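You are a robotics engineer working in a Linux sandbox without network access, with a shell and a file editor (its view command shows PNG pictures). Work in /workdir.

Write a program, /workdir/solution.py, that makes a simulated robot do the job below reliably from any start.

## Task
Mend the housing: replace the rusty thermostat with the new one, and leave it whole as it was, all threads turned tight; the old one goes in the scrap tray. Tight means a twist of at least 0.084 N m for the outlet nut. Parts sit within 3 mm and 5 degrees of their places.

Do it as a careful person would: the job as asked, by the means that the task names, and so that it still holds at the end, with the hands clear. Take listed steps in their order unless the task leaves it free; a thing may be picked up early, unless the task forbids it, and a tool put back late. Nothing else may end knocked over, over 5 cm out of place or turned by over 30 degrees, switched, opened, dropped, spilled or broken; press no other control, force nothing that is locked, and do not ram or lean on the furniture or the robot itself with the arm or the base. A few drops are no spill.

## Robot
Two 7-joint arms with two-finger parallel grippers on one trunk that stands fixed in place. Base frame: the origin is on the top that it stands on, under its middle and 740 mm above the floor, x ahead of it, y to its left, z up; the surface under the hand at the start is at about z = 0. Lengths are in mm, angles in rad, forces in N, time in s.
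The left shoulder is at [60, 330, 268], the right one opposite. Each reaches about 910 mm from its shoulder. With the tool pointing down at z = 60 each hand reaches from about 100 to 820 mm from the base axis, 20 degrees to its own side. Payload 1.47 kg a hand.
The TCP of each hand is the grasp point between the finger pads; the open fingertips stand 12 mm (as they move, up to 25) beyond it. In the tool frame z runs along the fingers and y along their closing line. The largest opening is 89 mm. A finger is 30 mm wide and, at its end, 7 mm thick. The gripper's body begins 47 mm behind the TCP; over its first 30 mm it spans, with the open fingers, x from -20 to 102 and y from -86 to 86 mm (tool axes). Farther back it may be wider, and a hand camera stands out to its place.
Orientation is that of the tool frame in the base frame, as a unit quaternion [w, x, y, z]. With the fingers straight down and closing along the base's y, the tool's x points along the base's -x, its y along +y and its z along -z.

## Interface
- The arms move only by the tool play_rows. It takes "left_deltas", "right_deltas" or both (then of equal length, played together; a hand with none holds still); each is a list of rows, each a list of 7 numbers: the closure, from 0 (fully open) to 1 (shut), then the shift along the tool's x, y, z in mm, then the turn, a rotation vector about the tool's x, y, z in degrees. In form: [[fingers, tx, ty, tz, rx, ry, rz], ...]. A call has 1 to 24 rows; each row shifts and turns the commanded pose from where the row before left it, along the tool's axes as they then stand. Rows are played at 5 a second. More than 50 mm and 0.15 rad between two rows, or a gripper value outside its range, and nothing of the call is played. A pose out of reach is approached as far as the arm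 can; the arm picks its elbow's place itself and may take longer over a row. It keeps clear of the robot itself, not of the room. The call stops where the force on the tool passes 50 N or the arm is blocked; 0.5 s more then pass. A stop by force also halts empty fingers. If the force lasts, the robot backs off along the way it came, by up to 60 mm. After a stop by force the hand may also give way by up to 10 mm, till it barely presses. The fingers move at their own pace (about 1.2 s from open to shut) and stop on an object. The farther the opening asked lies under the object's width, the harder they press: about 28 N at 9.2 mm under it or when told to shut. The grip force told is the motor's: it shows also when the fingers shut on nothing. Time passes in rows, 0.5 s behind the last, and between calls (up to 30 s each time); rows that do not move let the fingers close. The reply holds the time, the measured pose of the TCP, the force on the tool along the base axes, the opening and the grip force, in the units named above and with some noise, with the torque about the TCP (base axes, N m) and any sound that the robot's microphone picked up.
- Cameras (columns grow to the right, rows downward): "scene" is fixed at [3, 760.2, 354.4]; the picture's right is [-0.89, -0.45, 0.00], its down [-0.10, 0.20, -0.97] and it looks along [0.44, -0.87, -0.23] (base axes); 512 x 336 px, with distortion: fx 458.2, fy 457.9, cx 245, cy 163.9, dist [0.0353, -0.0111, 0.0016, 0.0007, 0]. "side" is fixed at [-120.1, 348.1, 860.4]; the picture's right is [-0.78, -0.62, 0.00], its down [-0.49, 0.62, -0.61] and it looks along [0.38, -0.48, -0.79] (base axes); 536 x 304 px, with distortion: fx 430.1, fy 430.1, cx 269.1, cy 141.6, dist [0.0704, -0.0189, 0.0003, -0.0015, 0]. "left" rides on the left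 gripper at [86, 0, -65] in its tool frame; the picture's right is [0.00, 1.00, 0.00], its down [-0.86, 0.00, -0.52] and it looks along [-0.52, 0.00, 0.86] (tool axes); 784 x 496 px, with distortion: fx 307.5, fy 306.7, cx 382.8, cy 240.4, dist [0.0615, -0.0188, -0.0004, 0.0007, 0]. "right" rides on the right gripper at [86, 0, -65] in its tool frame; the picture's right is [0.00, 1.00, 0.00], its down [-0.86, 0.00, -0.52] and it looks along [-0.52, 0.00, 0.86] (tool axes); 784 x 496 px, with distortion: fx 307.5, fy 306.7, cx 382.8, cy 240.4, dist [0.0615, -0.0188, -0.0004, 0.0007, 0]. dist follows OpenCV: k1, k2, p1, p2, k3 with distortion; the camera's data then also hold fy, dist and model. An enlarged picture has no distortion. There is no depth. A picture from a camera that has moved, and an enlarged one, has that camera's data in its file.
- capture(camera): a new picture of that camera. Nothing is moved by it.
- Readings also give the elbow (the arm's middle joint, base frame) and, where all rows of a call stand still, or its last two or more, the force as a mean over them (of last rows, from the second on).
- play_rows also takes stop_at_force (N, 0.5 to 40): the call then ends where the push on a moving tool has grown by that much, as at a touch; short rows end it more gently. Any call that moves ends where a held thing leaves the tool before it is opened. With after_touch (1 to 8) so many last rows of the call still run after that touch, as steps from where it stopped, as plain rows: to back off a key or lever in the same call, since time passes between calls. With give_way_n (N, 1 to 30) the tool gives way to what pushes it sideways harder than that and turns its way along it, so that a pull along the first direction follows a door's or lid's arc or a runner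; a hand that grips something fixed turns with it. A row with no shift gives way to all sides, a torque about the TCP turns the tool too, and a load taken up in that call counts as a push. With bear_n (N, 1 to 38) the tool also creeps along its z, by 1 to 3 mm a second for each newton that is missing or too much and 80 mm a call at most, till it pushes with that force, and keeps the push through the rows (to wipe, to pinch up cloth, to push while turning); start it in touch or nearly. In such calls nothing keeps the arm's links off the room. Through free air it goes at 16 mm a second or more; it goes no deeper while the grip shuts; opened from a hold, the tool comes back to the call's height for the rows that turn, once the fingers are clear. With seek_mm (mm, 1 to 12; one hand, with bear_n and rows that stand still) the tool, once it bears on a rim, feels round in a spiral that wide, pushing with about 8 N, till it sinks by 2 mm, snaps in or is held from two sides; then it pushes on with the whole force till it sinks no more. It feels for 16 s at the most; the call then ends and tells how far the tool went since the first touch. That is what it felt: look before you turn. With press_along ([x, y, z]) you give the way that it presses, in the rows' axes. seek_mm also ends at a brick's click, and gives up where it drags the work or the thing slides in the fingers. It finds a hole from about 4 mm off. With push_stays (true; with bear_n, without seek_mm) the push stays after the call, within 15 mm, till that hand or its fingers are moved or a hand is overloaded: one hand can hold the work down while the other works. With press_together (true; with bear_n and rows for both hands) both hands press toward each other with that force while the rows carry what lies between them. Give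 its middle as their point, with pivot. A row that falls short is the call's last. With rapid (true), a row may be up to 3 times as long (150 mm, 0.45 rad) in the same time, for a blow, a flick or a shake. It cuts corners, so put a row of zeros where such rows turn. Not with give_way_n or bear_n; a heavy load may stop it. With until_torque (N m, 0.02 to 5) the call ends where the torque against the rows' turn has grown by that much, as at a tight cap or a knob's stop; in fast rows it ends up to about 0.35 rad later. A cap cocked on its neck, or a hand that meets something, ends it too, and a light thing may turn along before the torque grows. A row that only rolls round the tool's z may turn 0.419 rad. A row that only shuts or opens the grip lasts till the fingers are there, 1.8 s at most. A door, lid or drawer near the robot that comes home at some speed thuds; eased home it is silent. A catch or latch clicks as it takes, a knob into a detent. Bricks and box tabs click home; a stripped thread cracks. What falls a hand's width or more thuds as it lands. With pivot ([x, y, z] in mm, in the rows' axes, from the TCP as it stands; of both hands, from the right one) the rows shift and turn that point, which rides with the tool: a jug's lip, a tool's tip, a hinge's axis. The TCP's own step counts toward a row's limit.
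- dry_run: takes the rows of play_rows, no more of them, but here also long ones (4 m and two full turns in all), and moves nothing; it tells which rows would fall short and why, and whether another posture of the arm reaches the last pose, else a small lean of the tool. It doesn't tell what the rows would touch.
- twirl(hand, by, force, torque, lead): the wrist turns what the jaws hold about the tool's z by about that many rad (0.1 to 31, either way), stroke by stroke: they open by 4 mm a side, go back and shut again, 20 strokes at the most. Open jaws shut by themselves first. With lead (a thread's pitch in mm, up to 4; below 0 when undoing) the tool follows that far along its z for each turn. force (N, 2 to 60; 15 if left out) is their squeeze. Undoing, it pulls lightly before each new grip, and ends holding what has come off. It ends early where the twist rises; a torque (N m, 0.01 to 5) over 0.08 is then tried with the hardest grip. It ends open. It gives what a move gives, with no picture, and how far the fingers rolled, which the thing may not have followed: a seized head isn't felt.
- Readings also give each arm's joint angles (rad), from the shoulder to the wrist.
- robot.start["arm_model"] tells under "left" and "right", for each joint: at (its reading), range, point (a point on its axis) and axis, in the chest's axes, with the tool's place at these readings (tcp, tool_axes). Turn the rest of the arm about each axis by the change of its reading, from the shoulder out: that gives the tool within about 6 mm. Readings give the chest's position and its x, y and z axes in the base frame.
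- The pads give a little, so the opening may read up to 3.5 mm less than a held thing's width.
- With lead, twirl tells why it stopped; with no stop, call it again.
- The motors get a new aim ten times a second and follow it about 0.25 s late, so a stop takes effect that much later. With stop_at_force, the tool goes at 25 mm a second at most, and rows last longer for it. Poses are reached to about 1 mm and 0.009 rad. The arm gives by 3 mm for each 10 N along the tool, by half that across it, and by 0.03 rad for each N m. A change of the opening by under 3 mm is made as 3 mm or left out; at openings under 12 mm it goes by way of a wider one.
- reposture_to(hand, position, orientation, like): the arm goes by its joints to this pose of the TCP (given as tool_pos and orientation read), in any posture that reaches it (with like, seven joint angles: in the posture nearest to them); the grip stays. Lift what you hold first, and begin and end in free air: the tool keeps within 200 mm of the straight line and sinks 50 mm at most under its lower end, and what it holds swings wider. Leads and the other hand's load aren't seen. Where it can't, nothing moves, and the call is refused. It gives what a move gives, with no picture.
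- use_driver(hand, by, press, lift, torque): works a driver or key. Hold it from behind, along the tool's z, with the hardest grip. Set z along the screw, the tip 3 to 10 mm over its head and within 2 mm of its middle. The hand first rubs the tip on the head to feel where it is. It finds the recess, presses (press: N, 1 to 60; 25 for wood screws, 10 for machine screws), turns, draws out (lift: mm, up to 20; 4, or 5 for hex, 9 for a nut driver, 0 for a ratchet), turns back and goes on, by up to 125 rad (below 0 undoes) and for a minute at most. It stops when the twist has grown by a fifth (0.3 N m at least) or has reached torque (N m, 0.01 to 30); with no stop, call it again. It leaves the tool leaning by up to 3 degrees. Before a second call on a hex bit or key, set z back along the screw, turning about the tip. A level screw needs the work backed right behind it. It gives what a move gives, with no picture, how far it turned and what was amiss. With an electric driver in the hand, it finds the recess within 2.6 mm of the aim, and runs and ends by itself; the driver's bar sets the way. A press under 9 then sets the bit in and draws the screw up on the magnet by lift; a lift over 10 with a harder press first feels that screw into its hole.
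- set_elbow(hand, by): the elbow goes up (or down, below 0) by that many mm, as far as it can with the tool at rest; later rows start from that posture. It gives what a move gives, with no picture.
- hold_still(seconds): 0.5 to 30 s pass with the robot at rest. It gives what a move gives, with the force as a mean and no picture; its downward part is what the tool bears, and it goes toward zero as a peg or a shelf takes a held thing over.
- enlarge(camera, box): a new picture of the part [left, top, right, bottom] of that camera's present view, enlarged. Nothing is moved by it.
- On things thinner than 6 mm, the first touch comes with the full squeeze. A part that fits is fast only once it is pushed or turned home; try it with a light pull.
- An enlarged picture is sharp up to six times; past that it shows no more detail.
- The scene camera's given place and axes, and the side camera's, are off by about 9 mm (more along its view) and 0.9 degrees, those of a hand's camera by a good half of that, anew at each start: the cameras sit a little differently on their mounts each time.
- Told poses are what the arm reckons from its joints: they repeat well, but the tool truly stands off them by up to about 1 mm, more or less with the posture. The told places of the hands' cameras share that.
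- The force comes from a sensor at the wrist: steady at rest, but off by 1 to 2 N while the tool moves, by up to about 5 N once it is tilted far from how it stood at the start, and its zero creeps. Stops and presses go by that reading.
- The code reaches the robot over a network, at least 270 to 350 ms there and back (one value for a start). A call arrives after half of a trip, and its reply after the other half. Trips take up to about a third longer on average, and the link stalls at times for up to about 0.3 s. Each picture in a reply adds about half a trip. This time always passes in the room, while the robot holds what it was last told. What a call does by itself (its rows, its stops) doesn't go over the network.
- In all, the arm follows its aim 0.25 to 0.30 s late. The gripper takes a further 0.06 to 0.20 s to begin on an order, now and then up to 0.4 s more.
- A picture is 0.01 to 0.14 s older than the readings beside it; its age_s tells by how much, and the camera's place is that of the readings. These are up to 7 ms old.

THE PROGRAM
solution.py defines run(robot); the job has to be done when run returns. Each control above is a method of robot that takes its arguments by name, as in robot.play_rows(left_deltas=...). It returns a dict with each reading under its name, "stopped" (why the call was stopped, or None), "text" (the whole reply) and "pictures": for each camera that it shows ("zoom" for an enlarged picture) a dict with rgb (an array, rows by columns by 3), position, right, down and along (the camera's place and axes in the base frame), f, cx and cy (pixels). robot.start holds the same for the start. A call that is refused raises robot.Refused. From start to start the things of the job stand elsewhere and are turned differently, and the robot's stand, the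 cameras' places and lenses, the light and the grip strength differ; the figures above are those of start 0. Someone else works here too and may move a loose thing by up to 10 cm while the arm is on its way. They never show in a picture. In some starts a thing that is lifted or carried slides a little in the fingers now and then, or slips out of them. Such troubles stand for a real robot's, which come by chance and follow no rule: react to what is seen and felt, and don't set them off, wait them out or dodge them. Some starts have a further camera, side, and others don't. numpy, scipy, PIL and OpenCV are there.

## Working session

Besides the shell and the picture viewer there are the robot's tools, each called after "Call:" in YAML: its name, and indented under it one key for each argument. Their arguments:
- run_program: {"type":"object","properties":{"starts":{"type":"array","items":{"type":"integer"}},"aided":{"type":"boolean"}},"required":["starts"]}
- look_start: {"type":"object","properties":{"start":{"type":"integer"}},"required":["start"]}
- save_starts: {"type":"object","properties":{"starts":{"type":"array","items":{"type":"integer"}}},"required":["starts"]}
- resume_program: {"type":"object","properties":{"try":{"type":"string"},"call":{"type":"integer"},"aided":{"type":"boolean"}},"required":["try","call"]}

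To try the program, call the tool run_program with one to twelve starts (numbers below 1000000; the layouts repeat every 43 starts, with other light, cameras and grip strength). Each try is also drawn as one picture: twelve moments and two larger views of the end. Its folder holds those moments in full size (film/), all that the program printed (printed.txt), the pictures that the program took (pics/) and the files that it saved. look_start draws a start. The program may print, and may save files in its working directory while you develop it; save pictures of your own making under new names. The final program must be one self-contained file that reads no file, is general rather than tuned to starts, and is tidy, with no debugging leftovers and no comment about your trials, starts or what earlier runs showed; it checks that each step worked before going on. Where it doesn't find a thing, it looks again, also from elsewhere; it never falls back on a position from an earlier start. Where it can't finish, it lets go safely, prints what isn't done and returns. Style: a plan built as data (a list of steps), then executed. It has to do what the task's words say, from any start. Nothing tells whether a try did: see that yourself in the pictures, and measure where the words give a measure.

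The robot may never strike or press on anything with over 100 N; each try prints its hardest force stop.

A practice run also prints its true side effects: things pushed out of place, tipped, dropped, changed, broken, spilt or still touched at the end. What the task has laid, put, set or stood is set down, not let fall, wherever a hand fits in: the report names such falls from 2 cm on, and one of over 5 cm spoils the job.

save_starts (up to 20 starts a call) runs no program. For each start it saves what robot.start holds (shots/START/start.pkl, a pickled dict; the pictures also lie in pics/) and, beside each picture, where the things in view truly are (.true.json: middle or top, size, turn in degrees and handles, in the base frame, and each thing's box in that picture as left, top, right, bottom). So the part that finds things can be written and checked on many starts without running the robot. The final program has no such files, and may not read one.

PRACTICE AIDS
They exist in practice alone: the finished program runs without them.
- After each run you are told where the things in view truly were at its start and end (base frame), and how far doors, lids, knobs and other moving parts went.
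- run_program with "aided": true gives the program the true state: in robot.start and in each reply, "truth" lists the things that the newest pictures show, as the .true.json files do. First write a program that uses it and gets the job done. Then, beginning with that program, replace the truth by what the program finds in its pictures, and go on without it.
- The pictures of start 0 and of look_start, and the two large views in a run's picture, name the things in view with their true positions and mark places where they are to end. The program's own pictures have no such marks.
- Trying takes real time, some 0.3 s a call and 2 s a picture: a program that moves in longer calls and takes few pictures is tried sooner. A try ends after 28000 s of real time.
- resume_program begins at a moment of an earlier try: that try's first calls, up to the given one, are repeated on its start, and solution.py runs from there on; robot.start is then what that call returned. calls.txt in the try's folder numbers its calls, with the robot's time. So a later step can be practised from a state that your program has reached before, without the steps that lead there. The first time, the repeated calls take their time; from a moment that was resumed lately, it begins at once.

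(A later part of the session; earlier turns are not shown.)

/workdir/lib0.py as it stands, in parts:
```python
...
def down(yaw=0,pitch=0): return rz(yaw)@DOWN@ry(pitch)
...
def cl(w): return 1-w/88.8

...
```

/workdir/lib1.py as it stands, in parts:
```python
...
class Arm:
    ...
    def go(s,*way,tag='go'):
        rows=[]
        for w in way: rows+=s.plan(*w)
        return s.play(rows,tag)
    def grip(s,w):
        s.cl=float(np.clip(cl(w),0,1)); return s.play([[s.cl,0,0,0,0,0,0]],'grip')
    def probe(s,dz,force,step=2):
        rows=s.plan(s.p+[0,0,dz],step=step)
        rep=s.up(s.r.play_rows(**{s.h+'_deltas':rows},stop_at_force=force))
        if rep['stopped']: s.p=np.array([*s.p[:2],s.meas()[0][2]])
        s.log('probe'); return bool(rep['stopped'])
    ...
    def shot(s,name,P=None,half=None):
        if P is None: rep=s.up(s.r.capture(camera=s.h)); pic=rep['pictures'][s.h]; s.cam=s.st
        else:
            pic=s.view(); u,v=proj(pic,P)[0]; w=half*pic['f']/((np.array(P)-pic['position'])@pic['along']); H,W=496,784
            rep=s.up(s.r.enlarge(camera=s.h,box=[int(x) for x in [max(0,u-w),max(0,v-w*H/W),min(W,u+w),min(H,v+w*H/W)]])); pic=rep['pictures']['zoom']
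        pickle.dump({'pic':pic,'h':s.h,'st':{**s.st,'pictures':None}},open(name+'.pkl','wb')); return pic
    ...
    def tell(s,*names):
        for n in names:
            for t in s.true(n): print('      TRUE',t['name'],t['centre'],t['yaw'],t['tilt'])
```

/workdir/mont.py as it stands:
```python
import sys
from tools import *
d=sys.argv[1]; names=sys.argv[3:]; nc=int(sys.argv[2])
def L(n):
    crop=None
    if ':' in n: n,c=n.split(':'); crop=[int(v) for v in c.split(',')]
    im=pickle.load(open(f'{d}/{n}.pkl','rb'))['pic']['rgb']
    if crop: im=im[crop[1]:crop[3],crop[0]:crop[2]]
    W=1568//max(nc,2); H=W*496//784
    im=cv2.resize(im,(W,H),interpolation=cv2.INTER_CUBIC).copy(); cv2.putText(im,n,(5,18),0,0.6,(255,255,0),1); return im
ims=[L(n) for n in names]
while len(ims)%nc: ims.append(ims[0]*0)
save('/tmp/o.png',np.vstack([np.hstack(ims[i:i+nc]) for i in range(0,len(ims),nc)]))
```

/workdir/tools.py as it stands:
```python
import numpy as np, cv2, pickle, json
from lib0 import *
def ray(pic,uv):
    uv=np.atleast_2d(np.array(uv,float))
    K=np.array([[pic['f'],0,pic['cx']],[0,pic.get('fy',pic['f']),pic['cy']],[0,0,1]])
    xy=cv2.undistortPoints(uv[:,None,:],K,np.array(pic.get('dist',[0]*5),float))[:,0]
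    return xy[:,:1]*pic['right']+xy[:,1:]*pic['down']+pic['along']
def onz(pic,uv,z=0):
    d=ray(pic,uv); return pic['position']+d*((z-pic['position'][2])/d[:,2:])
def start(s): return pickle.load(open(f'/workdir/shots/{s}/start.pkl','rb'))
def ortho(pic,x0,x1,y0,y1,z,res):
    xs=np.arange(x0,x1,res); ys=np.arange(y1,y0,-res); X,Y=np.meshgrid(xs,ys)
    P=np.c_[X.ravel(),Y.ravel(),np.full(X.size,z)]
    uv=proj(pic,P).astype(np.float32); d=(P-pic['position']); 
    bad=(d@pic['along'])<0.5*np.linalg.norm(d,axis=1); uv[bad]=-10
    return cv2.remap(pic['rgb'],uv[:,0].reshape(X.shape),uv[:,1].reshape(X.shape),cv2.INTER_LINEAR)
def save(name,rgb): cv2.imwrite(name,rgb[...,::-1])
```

```bash
cd /workdir; ls runs | tail -2; tail -n +28 runs/010_start3/printed.txt | cut -c1-190
```

```text
010_start0
010_start3
  98.8 go       [599.  30. 190.] -30.0 err [-0.1 -0.9  0.7] [-0.   0.   0.1] F [0.1, 0.0, 0.1] Tz 0.01 w 21.1 0.1 q7 -2.073 el [238, -198, 465]
 103.2 go       [599.  30. 125.] -270.0 err [-0.2  0.1  0.6] [-0.1 -0.1 -0.1] F [-0.1, -0.1, 0.1] Tz 0.01 w 21.1 0.0 q7 1.843 el [206, -126, 427]
 104.9 probe    [599.   30.  111.5] -270.0 err [-0.4  0.1 -0.5] [-0.   0.  -0.1] F [0.3, -0.1, 0.0] Tz 0.02 w 21.1 0.2 q7 1.838 el [206, -123, 424]
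 106.4 grip     [599.   30.  111.5] -270.0 err [-0.3  0.1 -0.2] [-0.   0.  -0.1] F [0.2, -0.1, 0.2] Tz 0.02 w 12.7 27.4 q7 1.838 el [206, -123, 424]
 113.4 stroke   [599.   30.  112.3] -270.0 err [-0.2  0.3  0.3] [ 0.2  0.  -0.1] F [0.7, 0.0, 0.1] Tz 0.0 w 12.7 27.1 q7 1.84 el [208, -124, 425]
 119.9 stroke   [599.   30.  113.1] -270.0 err [-0.1 -0.2  0.3] [0.1 0.3 0. ] F [-0.5, -0.6, 0.0] Tz 0.01 w 12.7 27.1 q7 1.831 el [206, -123, 423]
 126.6 stroke   [599.   30.  113.9] -270.0 err [-0.2  0.1 -0.1] [ 0.1 -0.1  0. ] F [0.7, -0.5, -0.1] Tz 0.0 w 12.7 26.7 q7 1.831 el [205, -123, 424]
 133.3 stroke   [599.   30.  114.7] -270.0 err [-0.2 -0.1  0.1] [-0.   0.2 -0.1] F [-1.7, -1.5, 0.8] Tz 0.0 w 12.7 26.5 q7 1.833 el [207, -122, 423]
 140.1 stroke   [599.   30.  115.5] -270.0 err [-0.2  0.4 -0.4] [ 0.2 -0.1 -0.1] F [0.2, -0.1, 0.0] Tz 0.0 w 12.7 27.5 q7 1.836 el [207, -124, 424]
 146.6 stroke   [599.   30.  116.3] -270.0 err [-0.1  0.9  0.1] [ 0.2 -0.1 -0.1] F [0.2, 2.2, 0.2] Tz 0.01 w 12.7 26.4 q7 1.834 el [205, -123, 425]
 153.2 stroke   [599.   30.  117.1] -270.0 err [-0.5  0.4 -0.4] [ 0.2 -0.1  0.2] F [1.6, 0.2, 0.0] Tz 0.0 w 12.7 26.3 q7 1.827 el [205, -123, 425]
 159.9 stroke   [599.   30.  117.9] -270.0 err [-0.2  0.1  0.3] [ 0.2 -0.1 -0.1] F [0.5, 0.4, 0.0] Tz 0.01 w 12.7 26.3 q7 1.833 el [205, -123, 425]
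 166.4 stroke   [599.   30.  118.7] -270.0 err [-0.   0.7  0.5] [ 0.2  0.  -0.1] F [-1.3, 0.5, 0.3] Tz 0.01 w 12.7 26.5 q7 1.838 el [206, -125, 426]
 169.3 turn     [599.   30.  119.5] -30.0 err [0.3 0.1 0.7] [-0.  -0.1  0.1] F [0.3, 0.3, 0.0] Tz 0.01 w 12.7 26.5 q7 -2.065 el [247, -193, 454]
 171.1 probe    [599.   30.  125.5] -30.0 err [ 0.1 -0.1  0.1] [-0.  0. -0.] F [0.6, -0.1, -0.2] Tz 0.0 w 12.7 27.7 q7 -2.061 el [247, -193, 456]
 172.4 go       [599.   30.  185.5] -30.0 err [-0.2  0.3 -0.3] [-0.  0. -0.] F [0.1, 0.4, -0.7] Tz 0.01 w 12.7 27.1 q7 -2.053 el [240, -199, 465]
      TRUE outlet nut [610.0, -100.0, 5.0] -119.0 0
      TRUE outlet nut [598.0, 31.0, 165.0] -120.0 0
      TRUE thermostat housing [550.0, 26.0, 49.0] 0.0 0
 175.7 go       [ 660. -100.   32.] -30.0 err [-0.   0.7 -0.2] [-0.  0. -0.] F [0.1, -0.1, -0.3] Tz 0.01 w 12.7 27.0 q7 -2.297 el [288, -229, 430]
 178.6 probe    [ 660.  -100.    25.5] -30.0 err [0.2 0.6 0. ] [-0.  0. -0.] F [0.2, 0.0, 0.7] Tz 0.01 w 12.7 26.7 q7 -2.297 el [291, -229, 427] stopped in row 10 (right hand): the force on 
 180.1 grip     [ 660.  -100.    25.5] -30.0 err [0.2 0.6 0. ] [-0.  0. -0.] F [0.3, -0.1, 0.2] Tz 0.01 w 24.5 0.0 q7 -2.297 el [291, -229, 427]
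 181.3 go       [ 660. -100.   60.] -30.0 err [-1.4  0.2 -0.9] [-0.1  0.  -0. ] F [0.1, -0.2, -0.2] Tz 0.02 w 24.5 0.1 q7 -2.292 el [282, -232, 440]
 184.1 go       [ 660. -100.  200.] -30.0 err [-0.2  0.  -0.6] [-0.  0. -0.] F [0.3, 0.0, -0.7] Tz 0.01 w 24.5 0.0 q7 -2.274 el [260, -246, 472]
 191.7 go       [550.  38. 200.] -270.0 err [ 0.2  0.7 -0.2] [-0.1 -0.1 -0.1] F [0.3, 0.1, -0.3] Tz 0.01 w 50.4 0.1 q7 1.958 el [170, -152, 480]
 193.6 go       [550.  38. 140.] -270.0 err [-0.2  0.5  0.4] [-0.2  0.   0.1] F [0.5, 0.1, 0.2] Tz 0.01 w 50.4 0.0 q7 1.929 el [173, -141, 469]
 195.5 probe    [550.  38. 126.] -270.0 err [ 0.3  0.4 -0.3] [-0.2  0.   0.1] F [0.3, 0.1, 0.0] Tz 0.01 w 50.4 0.0 q7 1.922 el [175, -139, 465]
 197.8 grip     [550.  38. 126.] -270.0 err [-0.   0.6 -0.2] [-0.2  0.   0.1] F [-0.8, -0.1, -0.1] Tz 0.01 w 31.9 27.4 q7 1.922 el [175, -139, 465]
 202.2 probe    [550.  38. 171.] -270.0 err [-0.1 -0.1  0.1] [-0.2  0.   0.1] F [0.4, 0.3, -2.2] Tz 0.0 w 31.9 27.0 q7 1.948 el [172, -149, 476]
      TRUE outlet gasket [550.0, 17.0, 108.0] 0.0 0
      TRUE water outlet [550.0, 45.0, 146.0] 0.0 0
      TRUE outlet nut [610.0, -100.0, 5.0] -119.0 0
      TRUE outlet nut [659.0, -99.0, 5.0] -120.0 0
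      TRUE thermostat housing [550.0, 26.0, 49.0] 0.0 0
      TRUE rusty thermostat [550.0, 30.0, 56.0] 0.0 0
 205.5 go       [ 470. -170.   68.] -270.0 err [-0.1 -0.2  0.5] [-0.2  0.   0.1] F [0.3, -0.2, -2.0] Tz 0.0 w 31.9 26.8 q7 1.66 el [129, -230, 540]
      TRUE water outlet [470.0, -163.0, 43.0] 0.0 0
 208.2 probe    [ 470. -170.   64.] -270.0 err [ 0.2 -0.1  0. ] [-0.2  0.   0.1] F [0.3, 0.1, -2.2] Tz 0.01 w 31.9 26.7 q7 1.649 el [131, -227, 538] stopped in row 7 (right hand): the force 
 209.8 grip     [ 470. -170.   64.] -270.0 err [ 0.3 -0.2  0.2] [-0.2  0.   0.1] F [0.3, 0.2, -0.2] Tz 0.01 w 50.4 0.1 q7 1.649 el [131, -227, 538]
 211.1 go       [ 470. -170.  130.] -270.0 err [ 0.1 -0.  -0.4] [-0.  -0.1  0.1] F [0.3, 0.1, 0.0] Tz 0.0 w 50.4 0.2 q7 1.868 el [112, -287, 558]
      TRUE water outlet [470.0, -163.0, 40.0] 0.0 0
 214.5 go       [550.  30. 150.] -270.0 err [-0.6 -0.4 -0.5] [-0.2  0.   0.1] F [0.2, -0.2, -0.3] Tz 0.0 w 50.4 0.1 q7 1.899 el [168, -141, 470]
 218.5 go       [550. -26. 140.] -90.0 err [-0.6  0.5 -0.1] [-0.2  0.   0.2] F [0.4, 0.2, -0.2] Tz 0.0 w 50.4 0.0 q7 -1.114 el [192, -215, 509]
      TRUE outlet gasket [470.0, -191.0, 2.0] 0.0 0
      TRUE thermostat housing [550.0, 26.0, 49.0] 0.0 0
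      TRUE rusty thermostat [550.0, 30.0, 56.0] 0.0 0
```

```bash
cd /workdir; python3 mont.py runs/010_start3 2 o2 o3 o5 g1 g3 nutz0
```

```text
(no output)
```

View /tmp/o.png

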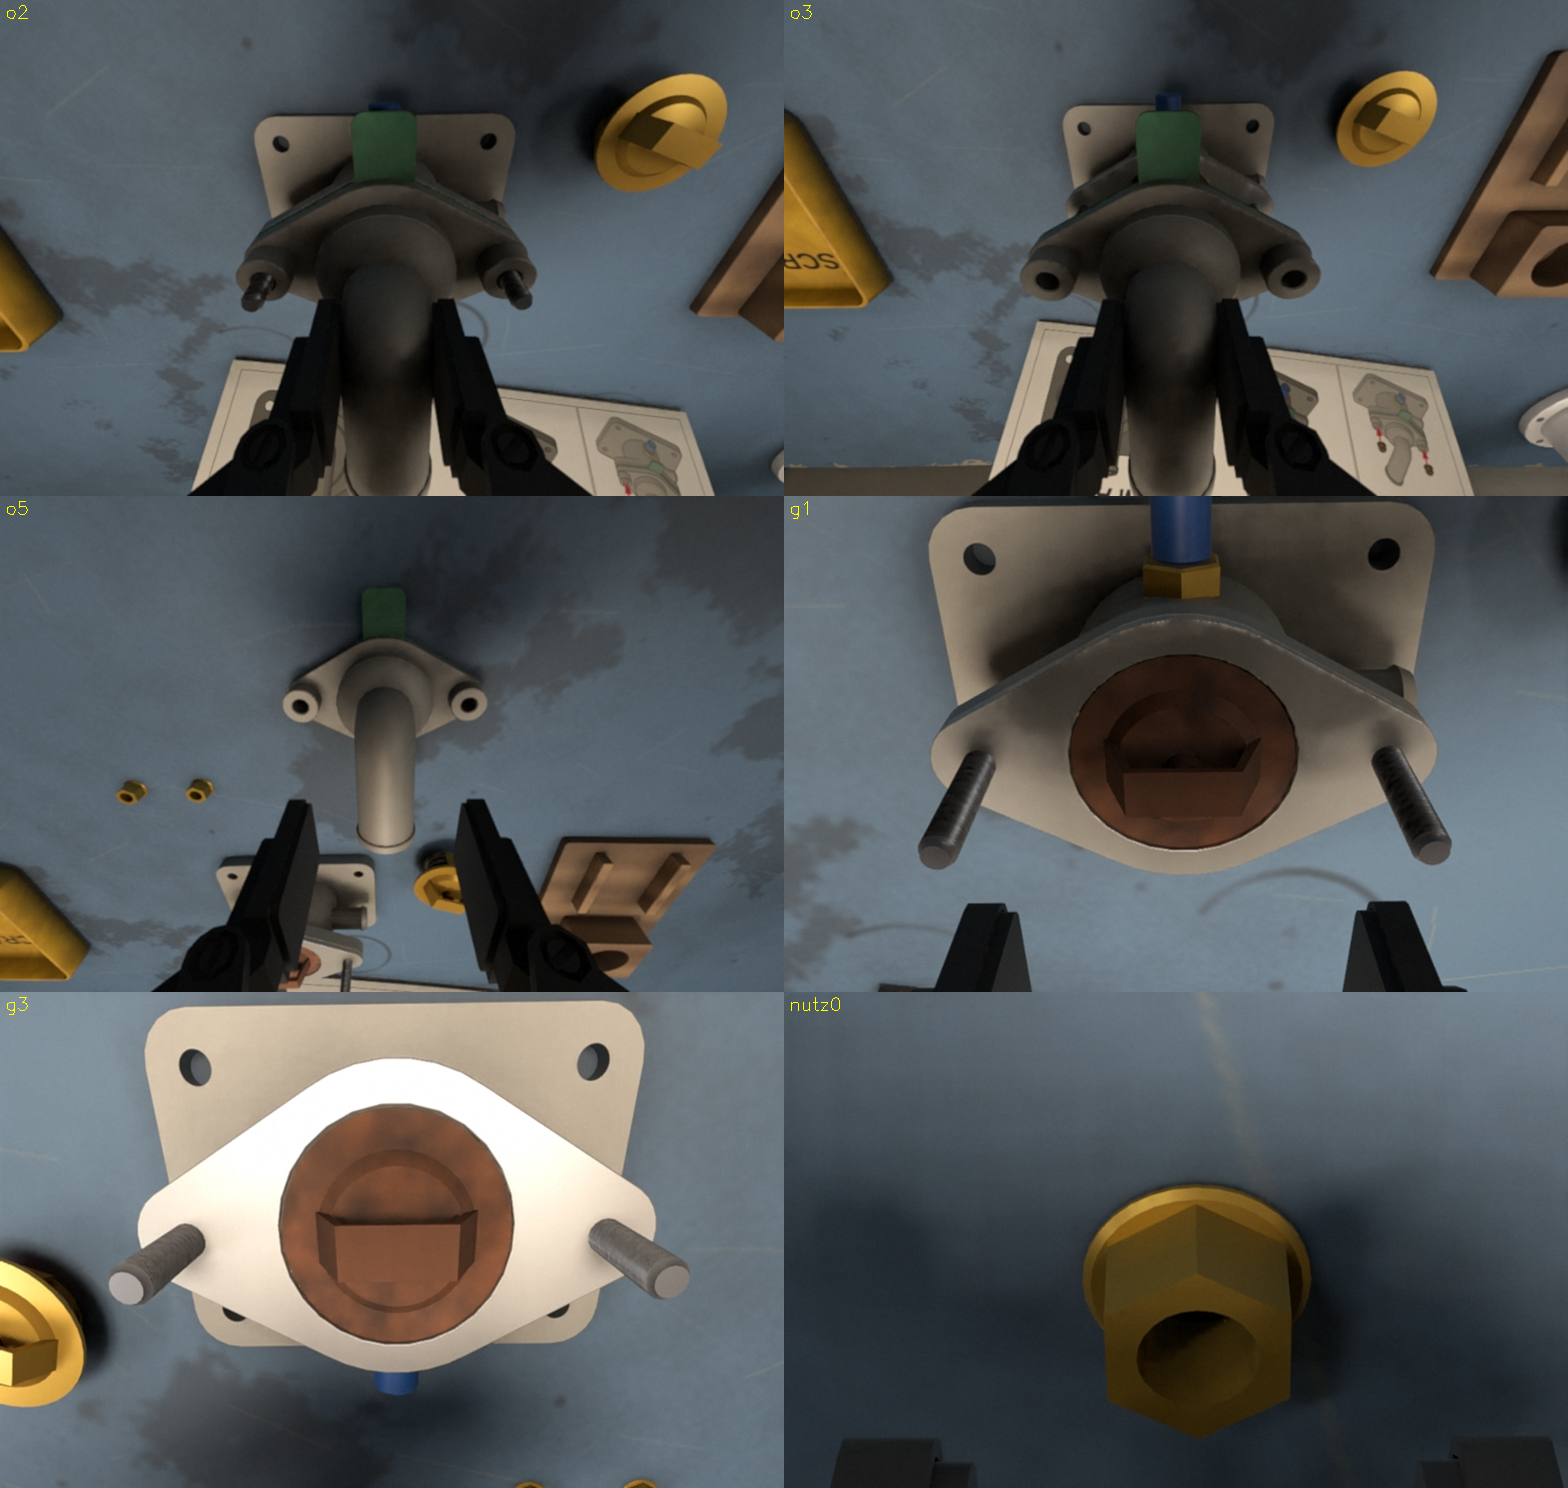

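```bash
cd /workdir; tail -4 runs/010_start3/calls.txt; cat > solution.py <<'E'
import sys; sys.path.insert(0,'/workdir')
from lib1 import *
def run(robot):
    O=np.array([550.,30,0]); W=lambda u,v,z: O+[u,v,z]
    a=Arm(robot,'right')
    a.go((W(0,-10,160),))
    th=42; R=down(-180,th); corner=R@[-15,0,25]
    a.cl=cl(30); g=W(-1,0,66.5)-corner
    a.go((g+[0,0,60],-180,th)); a.shot('r0'); a.go((g+[0,0,14],)); a.probe(-14,4,2); a.shot('r1'); a.grip(0); a.shot('r2')
    a.probe(35,12,3); a.tell('rusty','housing'); a.shot('r3')
    t=np.array([833,23,4+31.5])-down(-155,th)@[-15,0,25]
    a.go((a.p+[0,0,40],),([700,-20,a.p[2]+40],-165),(t+[0,0,55],-155)); a.shot('r4'); a.tell('rusty')
    a.go((t+[0,0,6],)); a.probe(-10,3,1); a.tell('rusty'); a.grip(30); a.go((t+[0,0,45],)); a.shot('r5'); a.tell('rusty','tray')
    a.go((W(0,0,200),-180,0),(W(-20,0,150),)); a.shot('e0'); a.shot('e1',W(0,0,62),80)
    a.go((W(0,0,170),),([419,-10,170],-201),([419,-10,90],)); a.shot('t0');  a.shot('t1',[419,-10,27],60)
    a.go(([419,-10,68],)); a.probe(-11.5,4,2); a.grip(0); a.shot('t2')
    a.go(([419,-10,170],),(W(0,0,170),-180),(W(0,0,125),)); a.shot('t3'); a.tell('new','housing')
    for d in [(0,0),(0.7,0),(1.3,0),(0,1.3),(0,-2),(-3,0),(0,0)]:
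        a.go((W(*d,98),)); a.probe(-10,4,1); a.shot('i'); a.tell('new','housing')
        a.go((a.p+[0,0,6],))
    a.probe(-10,4,1); a.grip(30); a.go((W(0,0,150),)); a.shot('t4'); a.shot('t5',W(0,0,62),80); a.tell('new','housing')
    a.cl=cl(50); a.go((W(0,0,200),),([470,-170,200],-270),([470,-170,80],)); a.probe(-16,5,3); a.grip(0)
    a.go(([470,-170,200],),(W(0,8,200),),(W(0,8,168),)); a.shot('p0'); a.tell('water','gasket')
    for d in [(1.5,0),(0,1.5),(0,-2.2),(0,0)]:
        a.go((W(d[0],8+d[1],166),)); a.probe(-20,4,2); a.shot('i'); a.tell('water','housing')
        a.go((W(d[0],8+d[1],168),))
    a.probe(-46,5,2); a.grip(50); a.go((W(0,8,190),)); a.shot('p1'); a.tell('water','gasket','housing')
E
```

```text
71 215.4 s enlarge
72 218.5 s play_rows
73 218.8 s capture
74 219.4 s enlarge
```

Call:
resume_program:
  try: "runs/010_start3"
  call: 72
  aided: true

```text
start 3: the program ran to its end; ended at 335 s after 87 calls; force stops 0; side effects: none; picture: runs/011_start3/film.png
truly, at the start (base frame, mm): new thermostat middle [419.0, -10.0, 21.0], turned 159.0 degrees; outlet gasket middle [550.0, 18.0, 64.0], turned 0.0 degrees; water outlet middle [550.0, 46.0, 102.0], turned 0.0 degrees; outlet nut middle [501.0, 30.0, 90.0], turned 0.0 degrees; outlet nut middle [599.0, 30.0, 90.0], turned 0.0 degrees; scrap tray top [870.0, 60.0, 4.0], turned 0.0 degrees; thermostat leaflet middle [489.0, 309.0, 133.0], turned -10.0 degrees; thermostat housing middle [550.0, 26.0, 49.0], turned 0.0 degrees; spares board middle [260.0, 40.0, 17.0], turned 0.0 degrees
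truly, at the end (base frame, mm): new thermostat middle [550.0, 30.0, 56.0], turned 180.0 degrees; outlet gasket middle [549.0, 17.0, 64.0], turned 0.0 degrees; water outlet middle [577.0, 168.0, 26.0], turned -16.0 degrees; outlet nut middle [610.0, -100.0, 5.0], turned -119.0 degrees; outlet nut middle [659.0, -99.0, 5.0], turned -120.0 degrees; rusty thermostat middle [835.0, 24.0, 25.0], turned 25.0 degrees; scrap tray top [870.0, 60.0, 4.0], turned 0.0 degrees; thermostat housing middle [549.0, 26.0, 49.0], turned 0.0 degrees; thermostat leaflet middle [490.0, 318.0, 133.0], turned -8.0 degrees; spares board middle [260.0, 40.0, 17.0], turned 0.0 degrees; scrap tray middle [870.0, 60.0, 15.0], turned 0.0 degrees
z 0.01 w 31.9 27.0 q7 2.098 el [196, -185, 489]
 318.5 probe    [550.   39.5 161.4] -270 err [-0.  -0.6  0. ] [ 0.2  0.1 -0.1] F [0.4, 0.1, -2.2] Tz 0.01 w 31.9 26.4 q7 2.096 el [196, -185, 489] stopped in row 5 (right hand): the force on the tool changed by as much as was asked; the 
      TRUE water outlet [550.0, 46.0, 137.0] 0.0 0
      TRUE thermostat housing [549.0, 26.0, 49.0] 0.0 0
 320.2 go       [550.   39.5 168. ] -270 err [ 0.2 -0.4  0.8] [ 0.3 -0.  -0.1] F [0.4, 0.1, -2.3] Tz 0.0 w 31.9 27.0 q7 2.098 el [195, -186, 490]
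 321.3 go       [550.   35.8 166. ] -270 err [ 0.1 -0.6  0.3] [ 0.3 -0.  -0.1] F [0.2, 0.1, -2.3] Tz 0.0 w 31.9 27.0 q7 2.093 el [194, -187, 491]
 323.1 probe    [550.   35.8 163.1] -270 err [ 0.1 -0.3  0. ] [ 0.3 -0.  -0.1] F [0.3, -0.1, -2.1] Tz 0.02 w 31.9 26.7 q7 2.093 el [196, -187, 491] stopped in row 5 (right hand): the force on the tool changed by as much as was asked; the 
      TRUE water outlet [550.0, 42.0, 138.0] 0.0 0
      TRUE thermostat housing [549.0, 26.0, 49.0] 0.0 0
 325.0 go       [550.   35.8 168. ] -270 err [ 0.2 -0.4  0.1] [ 0.3 -0.  -0.1] F [0.3, 0.0, -2.3] Tz 0.01 w 31.9 26.6 q7 2.094 el [195, -187, 492]
 326.1 go       [550.  38. 166.] -270 err [ 0.5 -0.4 -0.3] [ 0.3 -0.  -0.1] F [0.2, -0.2, -2.1] Tz 0.01 w 31.9 26.5 q7 2.096 el [196, -186, 490]
 327.8 probe    [550.   38.1 163.1] -270 err [ 0.2 -0.7  0. ] [ 0.3 -0.  -0.1] F [0.2, -0.3, -1.7] Tz 0.0 w 31.9 26.8 q7 2.096 el [197, -186, 490] stopped in row 4 (right hand): the force on the tool changed by as much as was asked; the 
      TRUE water outlet [550.0, 44.0, 138.0] 0.0 0
      TRUE thermostat housing [549.0, 26.0, 49.0] 0.0 0
 329.5 go       [550.  38. 168.] -270 err [ 0.5 -0.5 -0.4] [ 0.3 -0.  -0.1] F [0.1, 0.0, -2.4] Tz -0.01 w 31.9 27.0 q7 2.096 el [196, -187, 491]
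 331.5 probe    [550.   38.  162.8] -270 err [ 0.3 -0.8  0. ] [ 0.3 -0.  -0.1] F [0.1, 0.0, -1.7] Tz 0.0 w 31.9 26.9 q7 2.096 el [196, -186, 490] stopped in row 6 (right hand): the force on the tool changed by as much as was asked; the 
 333.0 grip     [550.   38.  162.8] -270 err [ 0.3 -0.7  0.1] [ 0.1 -0.  -0.1] F [0.1, 0.1, -0.2] Tz 0.0 w 50.4 0.1 q7 2.096 el [196, -186, 490]
 334.1 go       [550.  38. 190.] -270 err [ 0.4 -1.  -0.7] [ 0.1 -0.  -0.1] F [0.0, 0.2, -0.7] Tz 0.01 w 50.4 0.0 q7 2.103 el [194, -190, 494]
      TRUE water outlet [577.0, 168.0, 26.0] -16.0 141
      TRUE outlet gasket [549.0, 17.0, 64.0] 0.0 0
      TRUE thermostat housing [549.0, 26.0, 49.0] 0.0 0
```

```bash
cd /workdir; ls runs | tail -1; cat runs/011_start3/printed.txt | cut -c1-170 | sed 's/ el .*\]//'
```

```text
011_start3
 219.8 go       [550.  20. 160.] -89.8 err [ 0.7 -0.4 -0.1] [ 0.2  0.1 -0.2] F [0.4, 0.0, -0.2] Tz 0.01 w 50.4 0.1 q7 -1.045
 223.2 go       [543.4  30.  155.1] -180 err [0.6 0.2 0.4] [-0.   0.2 -0.2] F [0.3, -0.4, 0.0] Tz 0.05 w 30.5 0.0 q7 0.812
 225.1 go       [543.4  30.  109.1] -180 err [ 0.9 -0.4  0. ] [ 0.   0.2 -0.4] F [0.5, 0.0, 0.8] Tz 0.0 w 30.5 0.0 q7 0.838
 227.5 probe    [543.4  30.   95.1] -180 err [-0.1  0.1 -0.1] [ 0.3  0.  -0.3] F [0.5, -0.2, 0.1] Tz 0.04 w 30.5 0.1 q7 0.848
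 229.7 grip     [543.4  30.   95.1] -180 err [-0.1 -0.   0.2] [ 0.2  0.  -0.2] F [0.3, -0.3, 0.6] Tz 0.03 w 12.0 26.5 q7 0.848
 233.6 probe    [543.4  30.1 130.1] -180 err [ 0.9  0.1 -0.1] [ 0.4  0.  -0.3] F [0.4, -0.3, -0.5] Tz 0.03 w 12.0 27.1 q7 0.826
      TRUE rusty thermostat [551.0, 30.0, 91.0] 0.0 0
      TRUE thermostat housing [550.0, 26.0, 49.0] 0.0 0
 237.0 go       [828.   20.7 119.1] -155 err [ 0.5 -0.8  0.2] [ 0.4 -0.2 -0.1] F [0.5, 0.0, -0.5] Tz 0.04 w 12.0 26.9 q7 -0.066
      TRUE rusty thermostat [834.0, 23.0, 73.0] 25.0 0
 239.0 go       [827.9  20.7  70.1] -155 err [1.2 0.  0.8] [ 0.4 -0.2 -0.1] F [-0.2, -0.1, 0.9] Tz 0.04 w 12.0 27.0 q7 -0.068
 240.7 probe    [827.9  20.7  70.8] -155 err [ 1.1 -0.1  0. ] [ 0.4 -0.2 -0.3] F [0.8, 0.1, 1.0] Tz 0.03 w 12.0 26.9 q7 -0.068 stopped in row 4 (right
      TRUE rusty thermostat [835.0, 24.0, 25.0] 25.0 0
 242.2 grip     [827.9  20.7  70.8] -155 err [ 1.  -0.1  0. ] [ 0.4 -0.2 -0.1] F [0.4, 0.1, 0.1] Tz 0.01 w 30.0 0.1 q7 -0.068
 243.3 go       [827.9  20.6 109.1] -155 err [-0.1 -1.3 -3.2] [ 0.1  0.1 -0.1] F [0.1, 0.2, -1.6] Tz -0.01 w 30.0 0.1 q7 -0.061
      TRUE rusty thermostat [835.0, 24.0, 25.0] 25.0 0
      TRUE scrap tray [870.0, 60.0, 15.0] 0.0 0
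 246.6 go       [530.  30. 150.] -180 err [ 0.2  0.4 -0.3] [ 0.3  0.1 -0.1] F [0.2, -0.1, -0.2] Tz 0.0 w 30.0 0.0 q7 0.583
 249.9 go       [419. -10.  90.] -201 err [-0.   0.4 -0.1] [ 0.   0.2 -0.3] F [0.0, 0.0, 0.0] Tz 0.0 w 30.0 0.0 q7 1.04
 252.2 go       [419. -10.  68.] -201 err [0.6 0.6 0.5] [ 0.   0.1 -0.2] F [0.4, -0.1, -0.1] Tz 0.01 w 30.0 0.1 q7 1.012
 254.4 probe    [419.  -10.   56.5] -201 err [ 0.5  0.3 -0. ] [ 0.   0.1 -0.2] F [0.2, 0.0, 0.0] Tz 0.01 w 30.0 0.1 q7 1.004
 256.1 grip     [419.  -10.   56.5] -201 err [0.5 0.3 0.1] [ 0.   0.1 -0.2] F [0.2, 0.3, -0.1] Tz 0.01 w 12.0 27.3 q7 1.004
 259.5 go       [550.  30. 125.] -180 err [0.9 0.4 0.8] [-0.  -0.  -0.1] F [0.1, -0.5, -0.5] Tz 0.01 w 12.0 26.9 q7 0.559
      TRUE new thermostat [550.0, 30.0, 83.0] 180.0 1
      TRUE thermostat housing [550.0, 26.0, 49.0] 0.0 0
 261.2 go       [550.  30.  98.] -180 err [0.3 0.4 0.4] [-0.  -0.  -0.2] F [0.3, 0.3, 0.2] Tz 0.02 w 12.0 26.6 q7 0.539
 263.0 probe    [550.   30.   98.4] -180 err [0.6 0.3 0. ] [-0.1 -0.  -0.2] F [-0.1, -0.1, 0.7] Tz 0.02 w 12.0 27.1 q7 0.539 stopped in row 4 (right h
      TRUE new thermostat [550.0, 30.0, 56.0] 180.0 1
      TRUE thermostat housing [549.0, 26.0, 49.0] 0.0 0
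 264.6 go       [550.   30.  104.4] -180 err [ 0.4  0.4 -0.3] [-0.1 -0.  -0.2] F [0.4, 0.1, -0.5] Tz 0.02 w 12.0 26.8 q7 0.541
 265.8 go       [550.7  30.   98. ] -180 err [0.  0.3 0.3] [-0.1 -0.  -0.2] F [0.0, -0.2, 0.6] Tz 0.01 w 12.0 26.8 q7 0.541
 267.3 probe    [550.7  30.   98.3] -180 err [-0.1  0.3  0. ] [-0.1 -0.  -0.2] F [0.1, -0.2, 0.4] Tz 0.01 w 12.0 26.8 q7 0.541 stopped in row 4 (right
      TRUE new thermostat [550.0, 31.0, 56.0] 180.0 0
      TRUE thermostat housing [549.0, 26.0, 49.0] 0.0 0
 268.9 go       [550.7  30.  104.3] -180 err [0.3 0.4 0.2] [-0.1 -0.  -0.2] F [0.3, -0.3, -0.7] Tz 0.01 w 12.0 26.9 q7 0.541
 270.1 go       [551.3  30.   98. ] -180 err [0.  0.1 2.8] [-0.  -0.  -0.1] F [-3.5, -1.5, 4.8] Tz 0.01 w 12.0 27.0 q7 0.539
 271.7 probe    [551.3  30.   99.7] -180 err [0.7 0.8 0. ] [-0.1  0.1 -0.2] F [0.1, 0.1, -0.9] Tz 0.02 w 12.0 26.6 q7 0.541 stopped in row 4 (right ha
      TRUE new thermostat [551.0, 31.0, 59.0] 180.0 1
      TRUE thermostat housing [550.0, 27.0, 49.0] 0.0 0
 273.4 go       [551.3  30.  105.7] -180 err [-0.1  0.3  0.8] [-0.1 -0.  -0.2] F [0.1, 0.2, -0.5] Tz 0.01 w 12.0 26.5 q7 0.543
 274.5 go       [550.   31.3  98. ] -180 err [ 1.1 -0.5  0.8] [-0.1 -0.  -0.2] F [0.7, -1.4, -0.2] Tz 0.01 w 12.0 26.6 q7 0.545
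 276.2 probe    [549.9  31.3  98.6] -180 err [ 1.2 -0.5  0. ] [-0.  -0.  -0.2] F [0.6, -1.2, 0.0] Tz 0.01 w 12.0 27.0 q7 0.543 stopped in row 4 (right
      TRUE new thermostat [550.0, 31.0, 57.0] 180.0 2
      TRUE thermostat housing [550.0, 27.0, 49.0] 0.0 0
 277.9 go       [549.9  31.3 104.6] -180 err [0.6 0.3 0.2] [-0.  -0.  -0.2] F [0.5, -0.4, -0.3] Tz 0.01 w 12.0 27.2 q7 0.546
 279.0 go       [550.  28.  98.] -180 err [0.8 1.3 0.7] [ 0.2 -0.1 -0.2] F [1.8, 2.0, 0.4] Tz 0.02 w 12.0 27.0 q7 0.539
 280.8 probe    [550.   28.   98.4] -180 err [0.9 1.4 0. ] [ 0.1 -0.  -0.3] F [0.9, 1.3, 0.1] Tz 0.01 w 12.0 27.3 q7 0.541 stopped in row 4 (right han
      TRUE new thermostat [550.0, 30.0, 57.0] 180.0 1
      TRUE thermostat housing [550.0, 27.0, 49.0] 0.0 0
 282.5 go       [550.   28.  104.4] -180 err [ 0.6 -0.7  0.1] [-0.   0.1 -0.3] F [0.4, 0.0, -1.0] Tz 0.01 w 12.0 26.9 q7 0.541
 283.6 go       [547.  30.  98.] -180 err [ 2.4 -0.4  2.7] [ 0.1 -0.1 -0.3] F [2.1, -0.9, 2.9] Tz 0.03 w 12.0 27.3 q7 0.545
 285.5 probe    [547.   30.  100.9] -180 err [ 2.3 -0.6  0. ] [ 0.1 -0.1 -0.3] F [2.6, 0.4, 0.2] Tz 0.01 w 12.0 27.3 q7 0.546 stopped in row 5 (right 
      TRUE new thermostat [549.0, 30.0, 59.0] 180.0 1
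      TRUE thermostat housing [550.0, 26.0, 49.0] 0.0 0
 287.2 go       [547.   30.  106.9] -180 err [ 0.5  0.2 -0.4] [-0.  -0.  -0.2] F [0.9, -0.4, -0.4] Tz 0.01 w 12.0 27.1 q7 0.548
 288.3 go       [550.  30.  98.] -180 err [ 0.4 -0.2  0.1] [-0.   0.1 -0.2] F [-0.9, -0.1, 0.7] Tz 0.01 w 12.0 27.3 q7 0.543
 290.0 probe    [550.  30.  98.] -180 err [ 0.5 -0.4  0. ] [-0.   0.1 -0.2] F [0.0, 0.2, 0.1] Tz 0.01 w 12.0 26.4 q7 0.545 stopped in row 4 (right han
      TRUE new thermostat [550.0, 30.0, 56.0] 180.0 0
      TRUE thermostat housing [549.0, 26.0, 49.0] 0.0 0
 291.6 go       [550.  30. 104.] -180 err [ 1.  -0.2  0.1] [ 0.1  0.1 -0.3] F [0.0, -0.3, -0.5] Tz 0.01 w 12.0 27.2 q7 0.545
 293.9 probe    [550.   30.   99.8] -180 err [ 0.4 -0.1  0. ] [-0.   0.1 -0.3] F [-0.7, -0.3, -0.8] Tz 0.01 w 12.0 26.9 q7 0.545 stopped in row 7 (rig
 295.4 grip     [550.   30.   99.8] -180 err [ 0.7 -0.1  1.4] [-0.   0.1 -0.3] F [0.1, -0.1, 0.1] Tz 0.01 w 30.0 0.1 q7 0.545
 296.7 go       [550.  30. 150.] -180 err [-0.1 -0.2  0.9] [-0.   0.1 -0.3] F [0.3, 0.0, -0.7] Tz 0.01 w 30.0 0.0 q7 0.559
      TRUE new thermostat [550.0, 30.0, 56.0] 180.0 0
      TRUE thermostat housing [549.0, 26.0, 49.0] 0.0 0
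 301.9 go       [ 470. -170.   80.] -270 err [-0.6 -0.4  0.2] [ 0.1  0.1 -0.1] F [0.3, 0.1, 0.1] Tz 0.02 w 49.9 0.1 q7 1.864
 304.1 probe    [ 470. -170.   64.] -270 err [-0.2  0.5  0.4] [ 0.3 -0.  -0.1] F [0.1, -0.2, 0.0] Tz 0.01 w 49.9 0.1 q7 1.841
 305.8 grip     [ 470. -170.   64.] -270 err [-0.1  0.5  0.5] [ 0.3 -0.  -0.1] F [0.3, -0.3, 0.1] Tz 0.02 w 31.9 27.1 q7 1.841
 309.6 go       [550.  38. 168.] -270 err [ 1.5 -1.1  1.1] [ 0.3 -0.  -0.1] F [0.2, 0.2, -1.9] Tz 0.01 w 31.9 26.6 q7 2.093
      TRUE water outlet [551.0, 44.0, 144.0] 0.0 0
      TRUE outlet gasket [551.0, 16.0, 106.0] 0.0 0
 312.0 go       [551.5  38.  166. ] -270 err [ 0.5 -0.2  0.3] [ 0.3 -0.  -0.1] F [0.3, 0.0, -2.1] Tz 0.01 w 31.9 26.9 q7 2.094
 314.0 probe    [551.5  38.  163.1] -270 err [ 0.8 -0.   0. ] [ 0.3 -0.  -0.1] F [0.4, 0.3, -1.5] Tz 0.02 w 31.9 26.7 q7 2.093 stopped in row 5 (right
      TRUE water outlet [552.0, 44.0, 138.0] 0.0 0
      TRUE thermostat housing [549.0, 26.0, 49.0] 0.0 0
 315.6 go       [551.5  38.  168. ] -270 err [ 0.7 -0.4 -0.2] [ 0.1 -0.  -0.1] F [0.4, 0.3, -2.6] Tz 0.01 w 31.9 27.0 q7 2.094
 316.7 go       [550.   39.5 166. ] -270 err [ 0.7 -0.   0.1] [ 0.3 -0.  -0.1] F [0.2, -0.2, -2.2] Tz 0.01 w 31.9 27.0 q7 2.098
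 318.5 probe    [550.   39.5 161.4] -270 err [-0.  -0.6  0. ] [ 0.2  0.1 -0.1] F [0.4, 0.1, -2.2] Tz 0.01 w 31.9 26.4 q7 2.096 stopped in row 5 (right
      TRUE water outlet [550.0, 46.0, 137.0] 0.0 0
      TRUE thermostat housing [549.0, 26.0, 49.0] 0.0 0
 320.2 go       [550.   39.5 168. ] -270 err [ 0.2 -0.4  0.8] [ 0.3 -0.  -0.1] F [0.4, 0.1, -2.3] Tz 0.0 w 31.9 27.0 q7 2.098
 321.3 go       [550.   35.8 166. ] -270 err [ 0.1 -0.6  0.3] [ 0.3 -0.  -0.1] F [0.2, 0.1, -2.3] Tz 0.0 w 31.9 27.0 q7 2.093
 323.1 probe    [550.   35.8 163.1] -270 err [ 0.1 -0.3  0. ] [ 0.3 -0.  -0.1] F [0.3, -0.1, -2.1] Tz 0.02 w 31.9 26.7 q7 2.093 stopped in row 5 (righ
      TRUE water outlet [550.0, 42.0, 138.0] 0.0 0
      TRUE thermostat housing [549.0, 26.0, 49.0] 0.0 0
 325.0 go       [550.   35.8 168. ] -270 err [ 0.2 -0.4  0.1] [ 0.3 -0.  -0.1] F [0.3, 0.0, -2.3] Tz 0.01 w 31.9 26.6 q7 2.094
 326.1 go       [550.  38. 166.] -270 err [ 0.5 -0.4 -0.3] [ 0.3 -0.  -0.1] F [0.2, -0.2, -2.1] Tz 0.01 w 31.9 26.5 q7 2.096
 327.8 probe    [550.   38.1 163.1] -270 err [ 0.2 -0.7  0. ] [ 0.3 -0.  -0.1] F [0.2, -0.3, -1.7] Tz 0.0 w 31.9 26.8 q7 2.096 stopped in row 4 (right
      TRUE water outlet [550.0, 44.0, 138.0] 0.0 0
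      TRUE thermostat housing [549.0, 26.0, 49.0] 0.0 0
 329.5 go       [550.  38. 168.] -270 err [ 0.5 -0.5 -0.4] [ 0.3 -0.  -0.1] F [0.1, 0.0, -2.4] Tz -0.01 w 31.9 27.0 q7 2.096
 331.5 probe    [550.   38.  162.8] -270 err [ 0.3 -0.8  0. ] [ 0.3 -0.  -0.1] F [0.1, 0.0, -1.7] Tz 0.0 w 31.9 26.9 q7 2.096 stopped in row 6 (right 
 333.0 grip     [550.   38.  162.8] -270 err [ 0.3 -0.7  0.1] [ 0.1 -0.  -0.1] F [0.1, 0.1, -0.2] Tz 0.0 w 50.4 0.1 q7 2.096
 334.1 go       [550.  38. 190.] -270 err [ 0.4 -1.  -0.7] [ 0.1 -0.  -0.1] F [0.0, 0.2, -0.7] Tz 0.01 w 50.4 0.0 q7 2.103
      TRUE water outlet [577.0, 168.0, 26.0] -16.0 141
      TRUE outlet gasket [549.0, 17.0, 64.0] 0.0 0
      TRUE thermostat housing [549.0, 26.0, 49.0] 0.0 0
```

```bash
cd /workdir; python3 mont.py runs/011_start3 2 r2 r4 e1 t1 t3:234,160,534,350 p1
```

```text
(no output)
```

View /tmp/o.png

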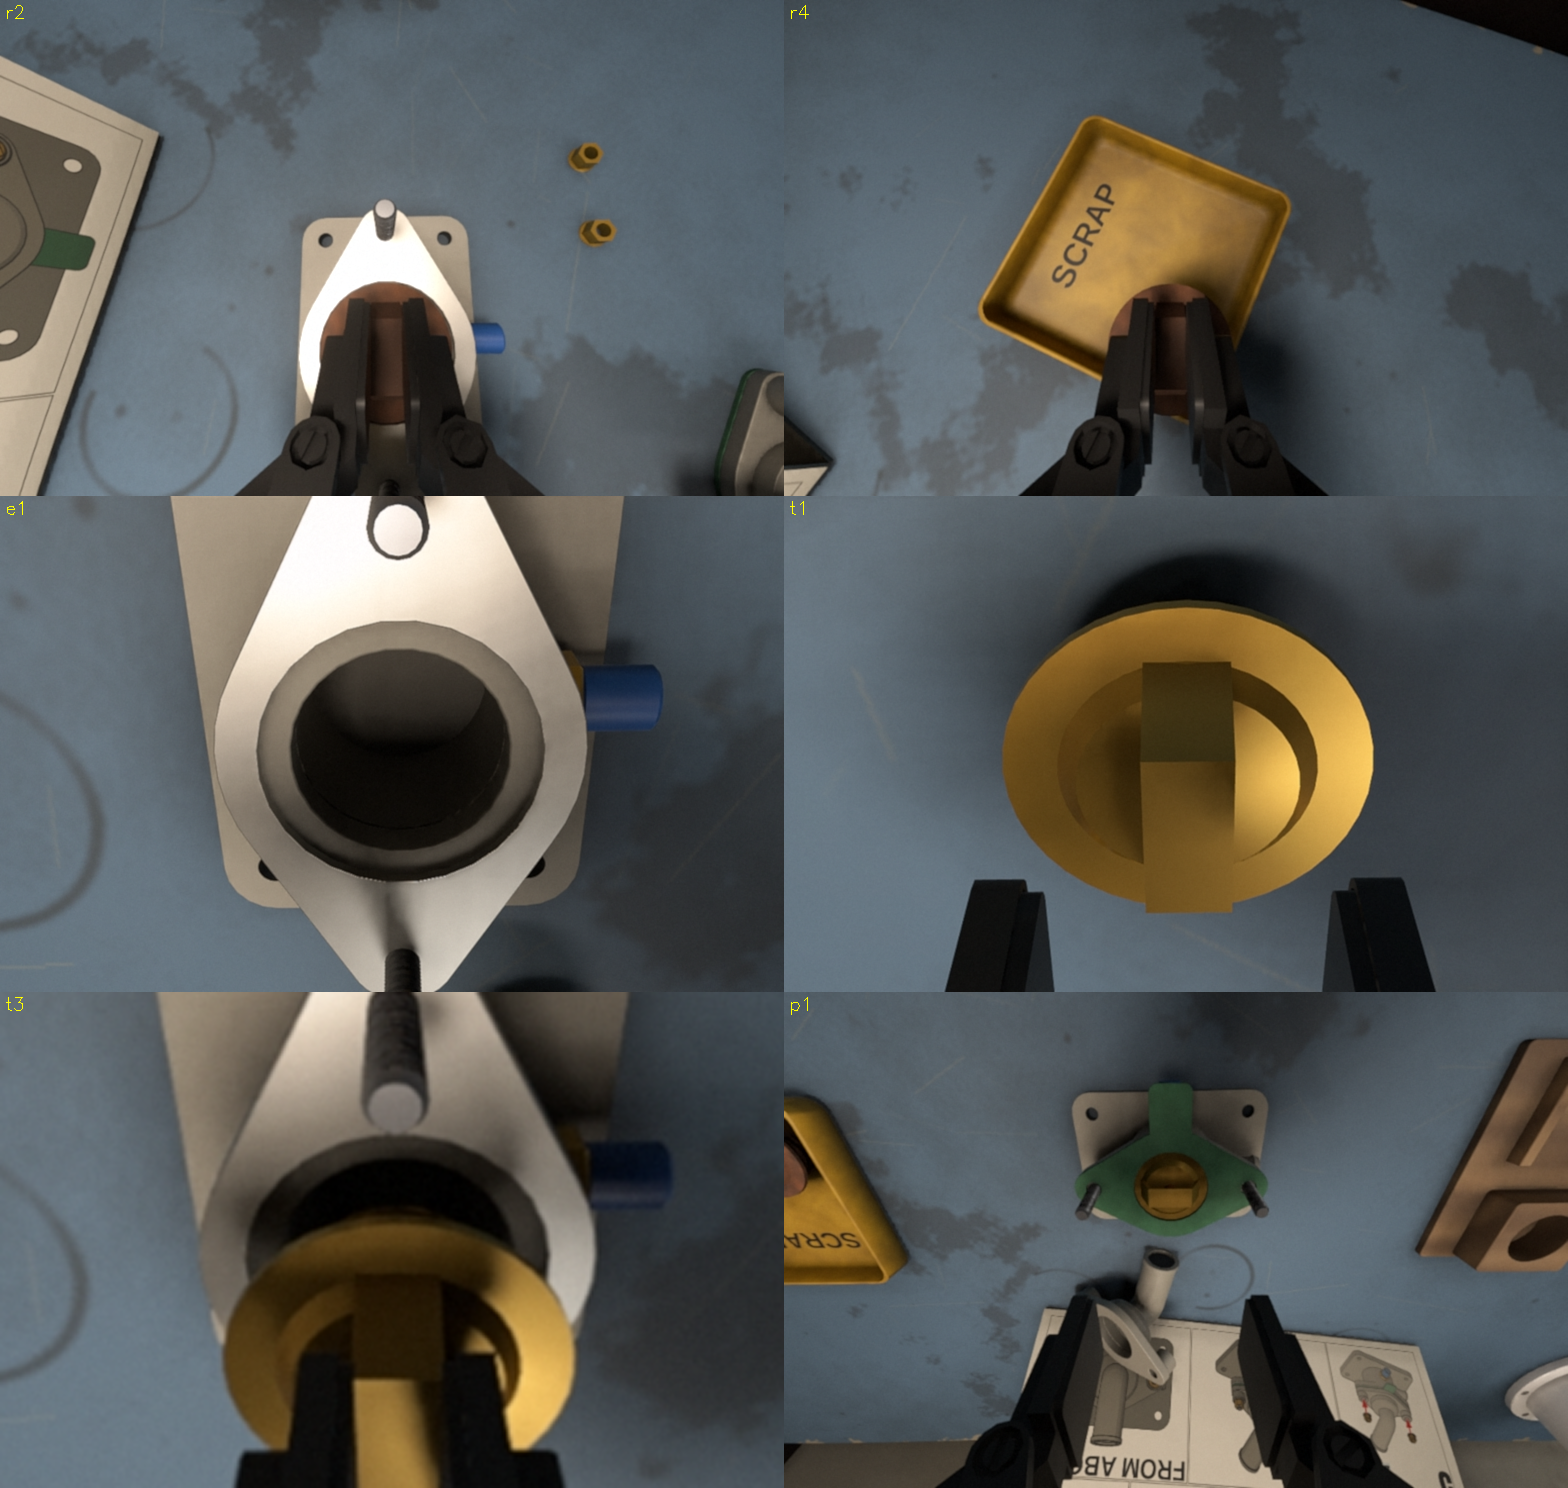

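```bash
cd /workdir; ls runs/011_start3/pics/*.png | tail -7; python3 -c "
import cv2,glob,numpy as np
f=sorted(glob.glob('runs/011_start3/pics/*.png'))[-6:]
ims=[cv2.resize(cv2.imread(x)[70:330,184:584],(784,510),interpolation=cv2.INTER_CUBIC) for x in f]
cv2.imwrite('/tmp/o.png',np.vstack([np.hstack(ims[i:i+2]) for i in (0,2,4)]))"; grep -n "stopped\|click\|thud" runs/011_start3/printed.txt | cut -c130-330 | tail -8
```

```text
runs/011_start3/pics/166_zoom.png
runs/011_start3/pics/172_right.png
runs/011_start3/pics/175_right.png
runs/011_start3/pics/180_right.png
runs/011_start3/pics/184_right.png
runs/011_start3/pics/188_right.png
runs/011_start3/pics/193_right.png
el [211, -187, 481] stopped in row 5 (right hand): the force on the tool changed by as much as was asked; the 
[212, -186, 478] stopped in row 4 (right hand): the force on the tool changed by as much as was asked; the 
45 el [212, -187, 479] stopped in row 7 (right hand): the force on the tool changed by as much as was asked; the 
 el [198, -185, 487] stopped in row 5 (right hand): the force on the tool changed by as much as was asked; the 
 el [196, -185, 489] stopped in row 5 (right hand): the force on the tool changed by as much as was asked; the 
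3 el [196, -187, 491] stopped in row 5 (right hand): the force on the tool changed by as much as was asked; the 
 el [197, -186, 490] stopped in row 4 (right hand): the force on the tool changed by as much as was asked; the 
el [196, -186, 490] stopped in row 6 (right hand): the force on the tool changed by as much as was asked; the 
```

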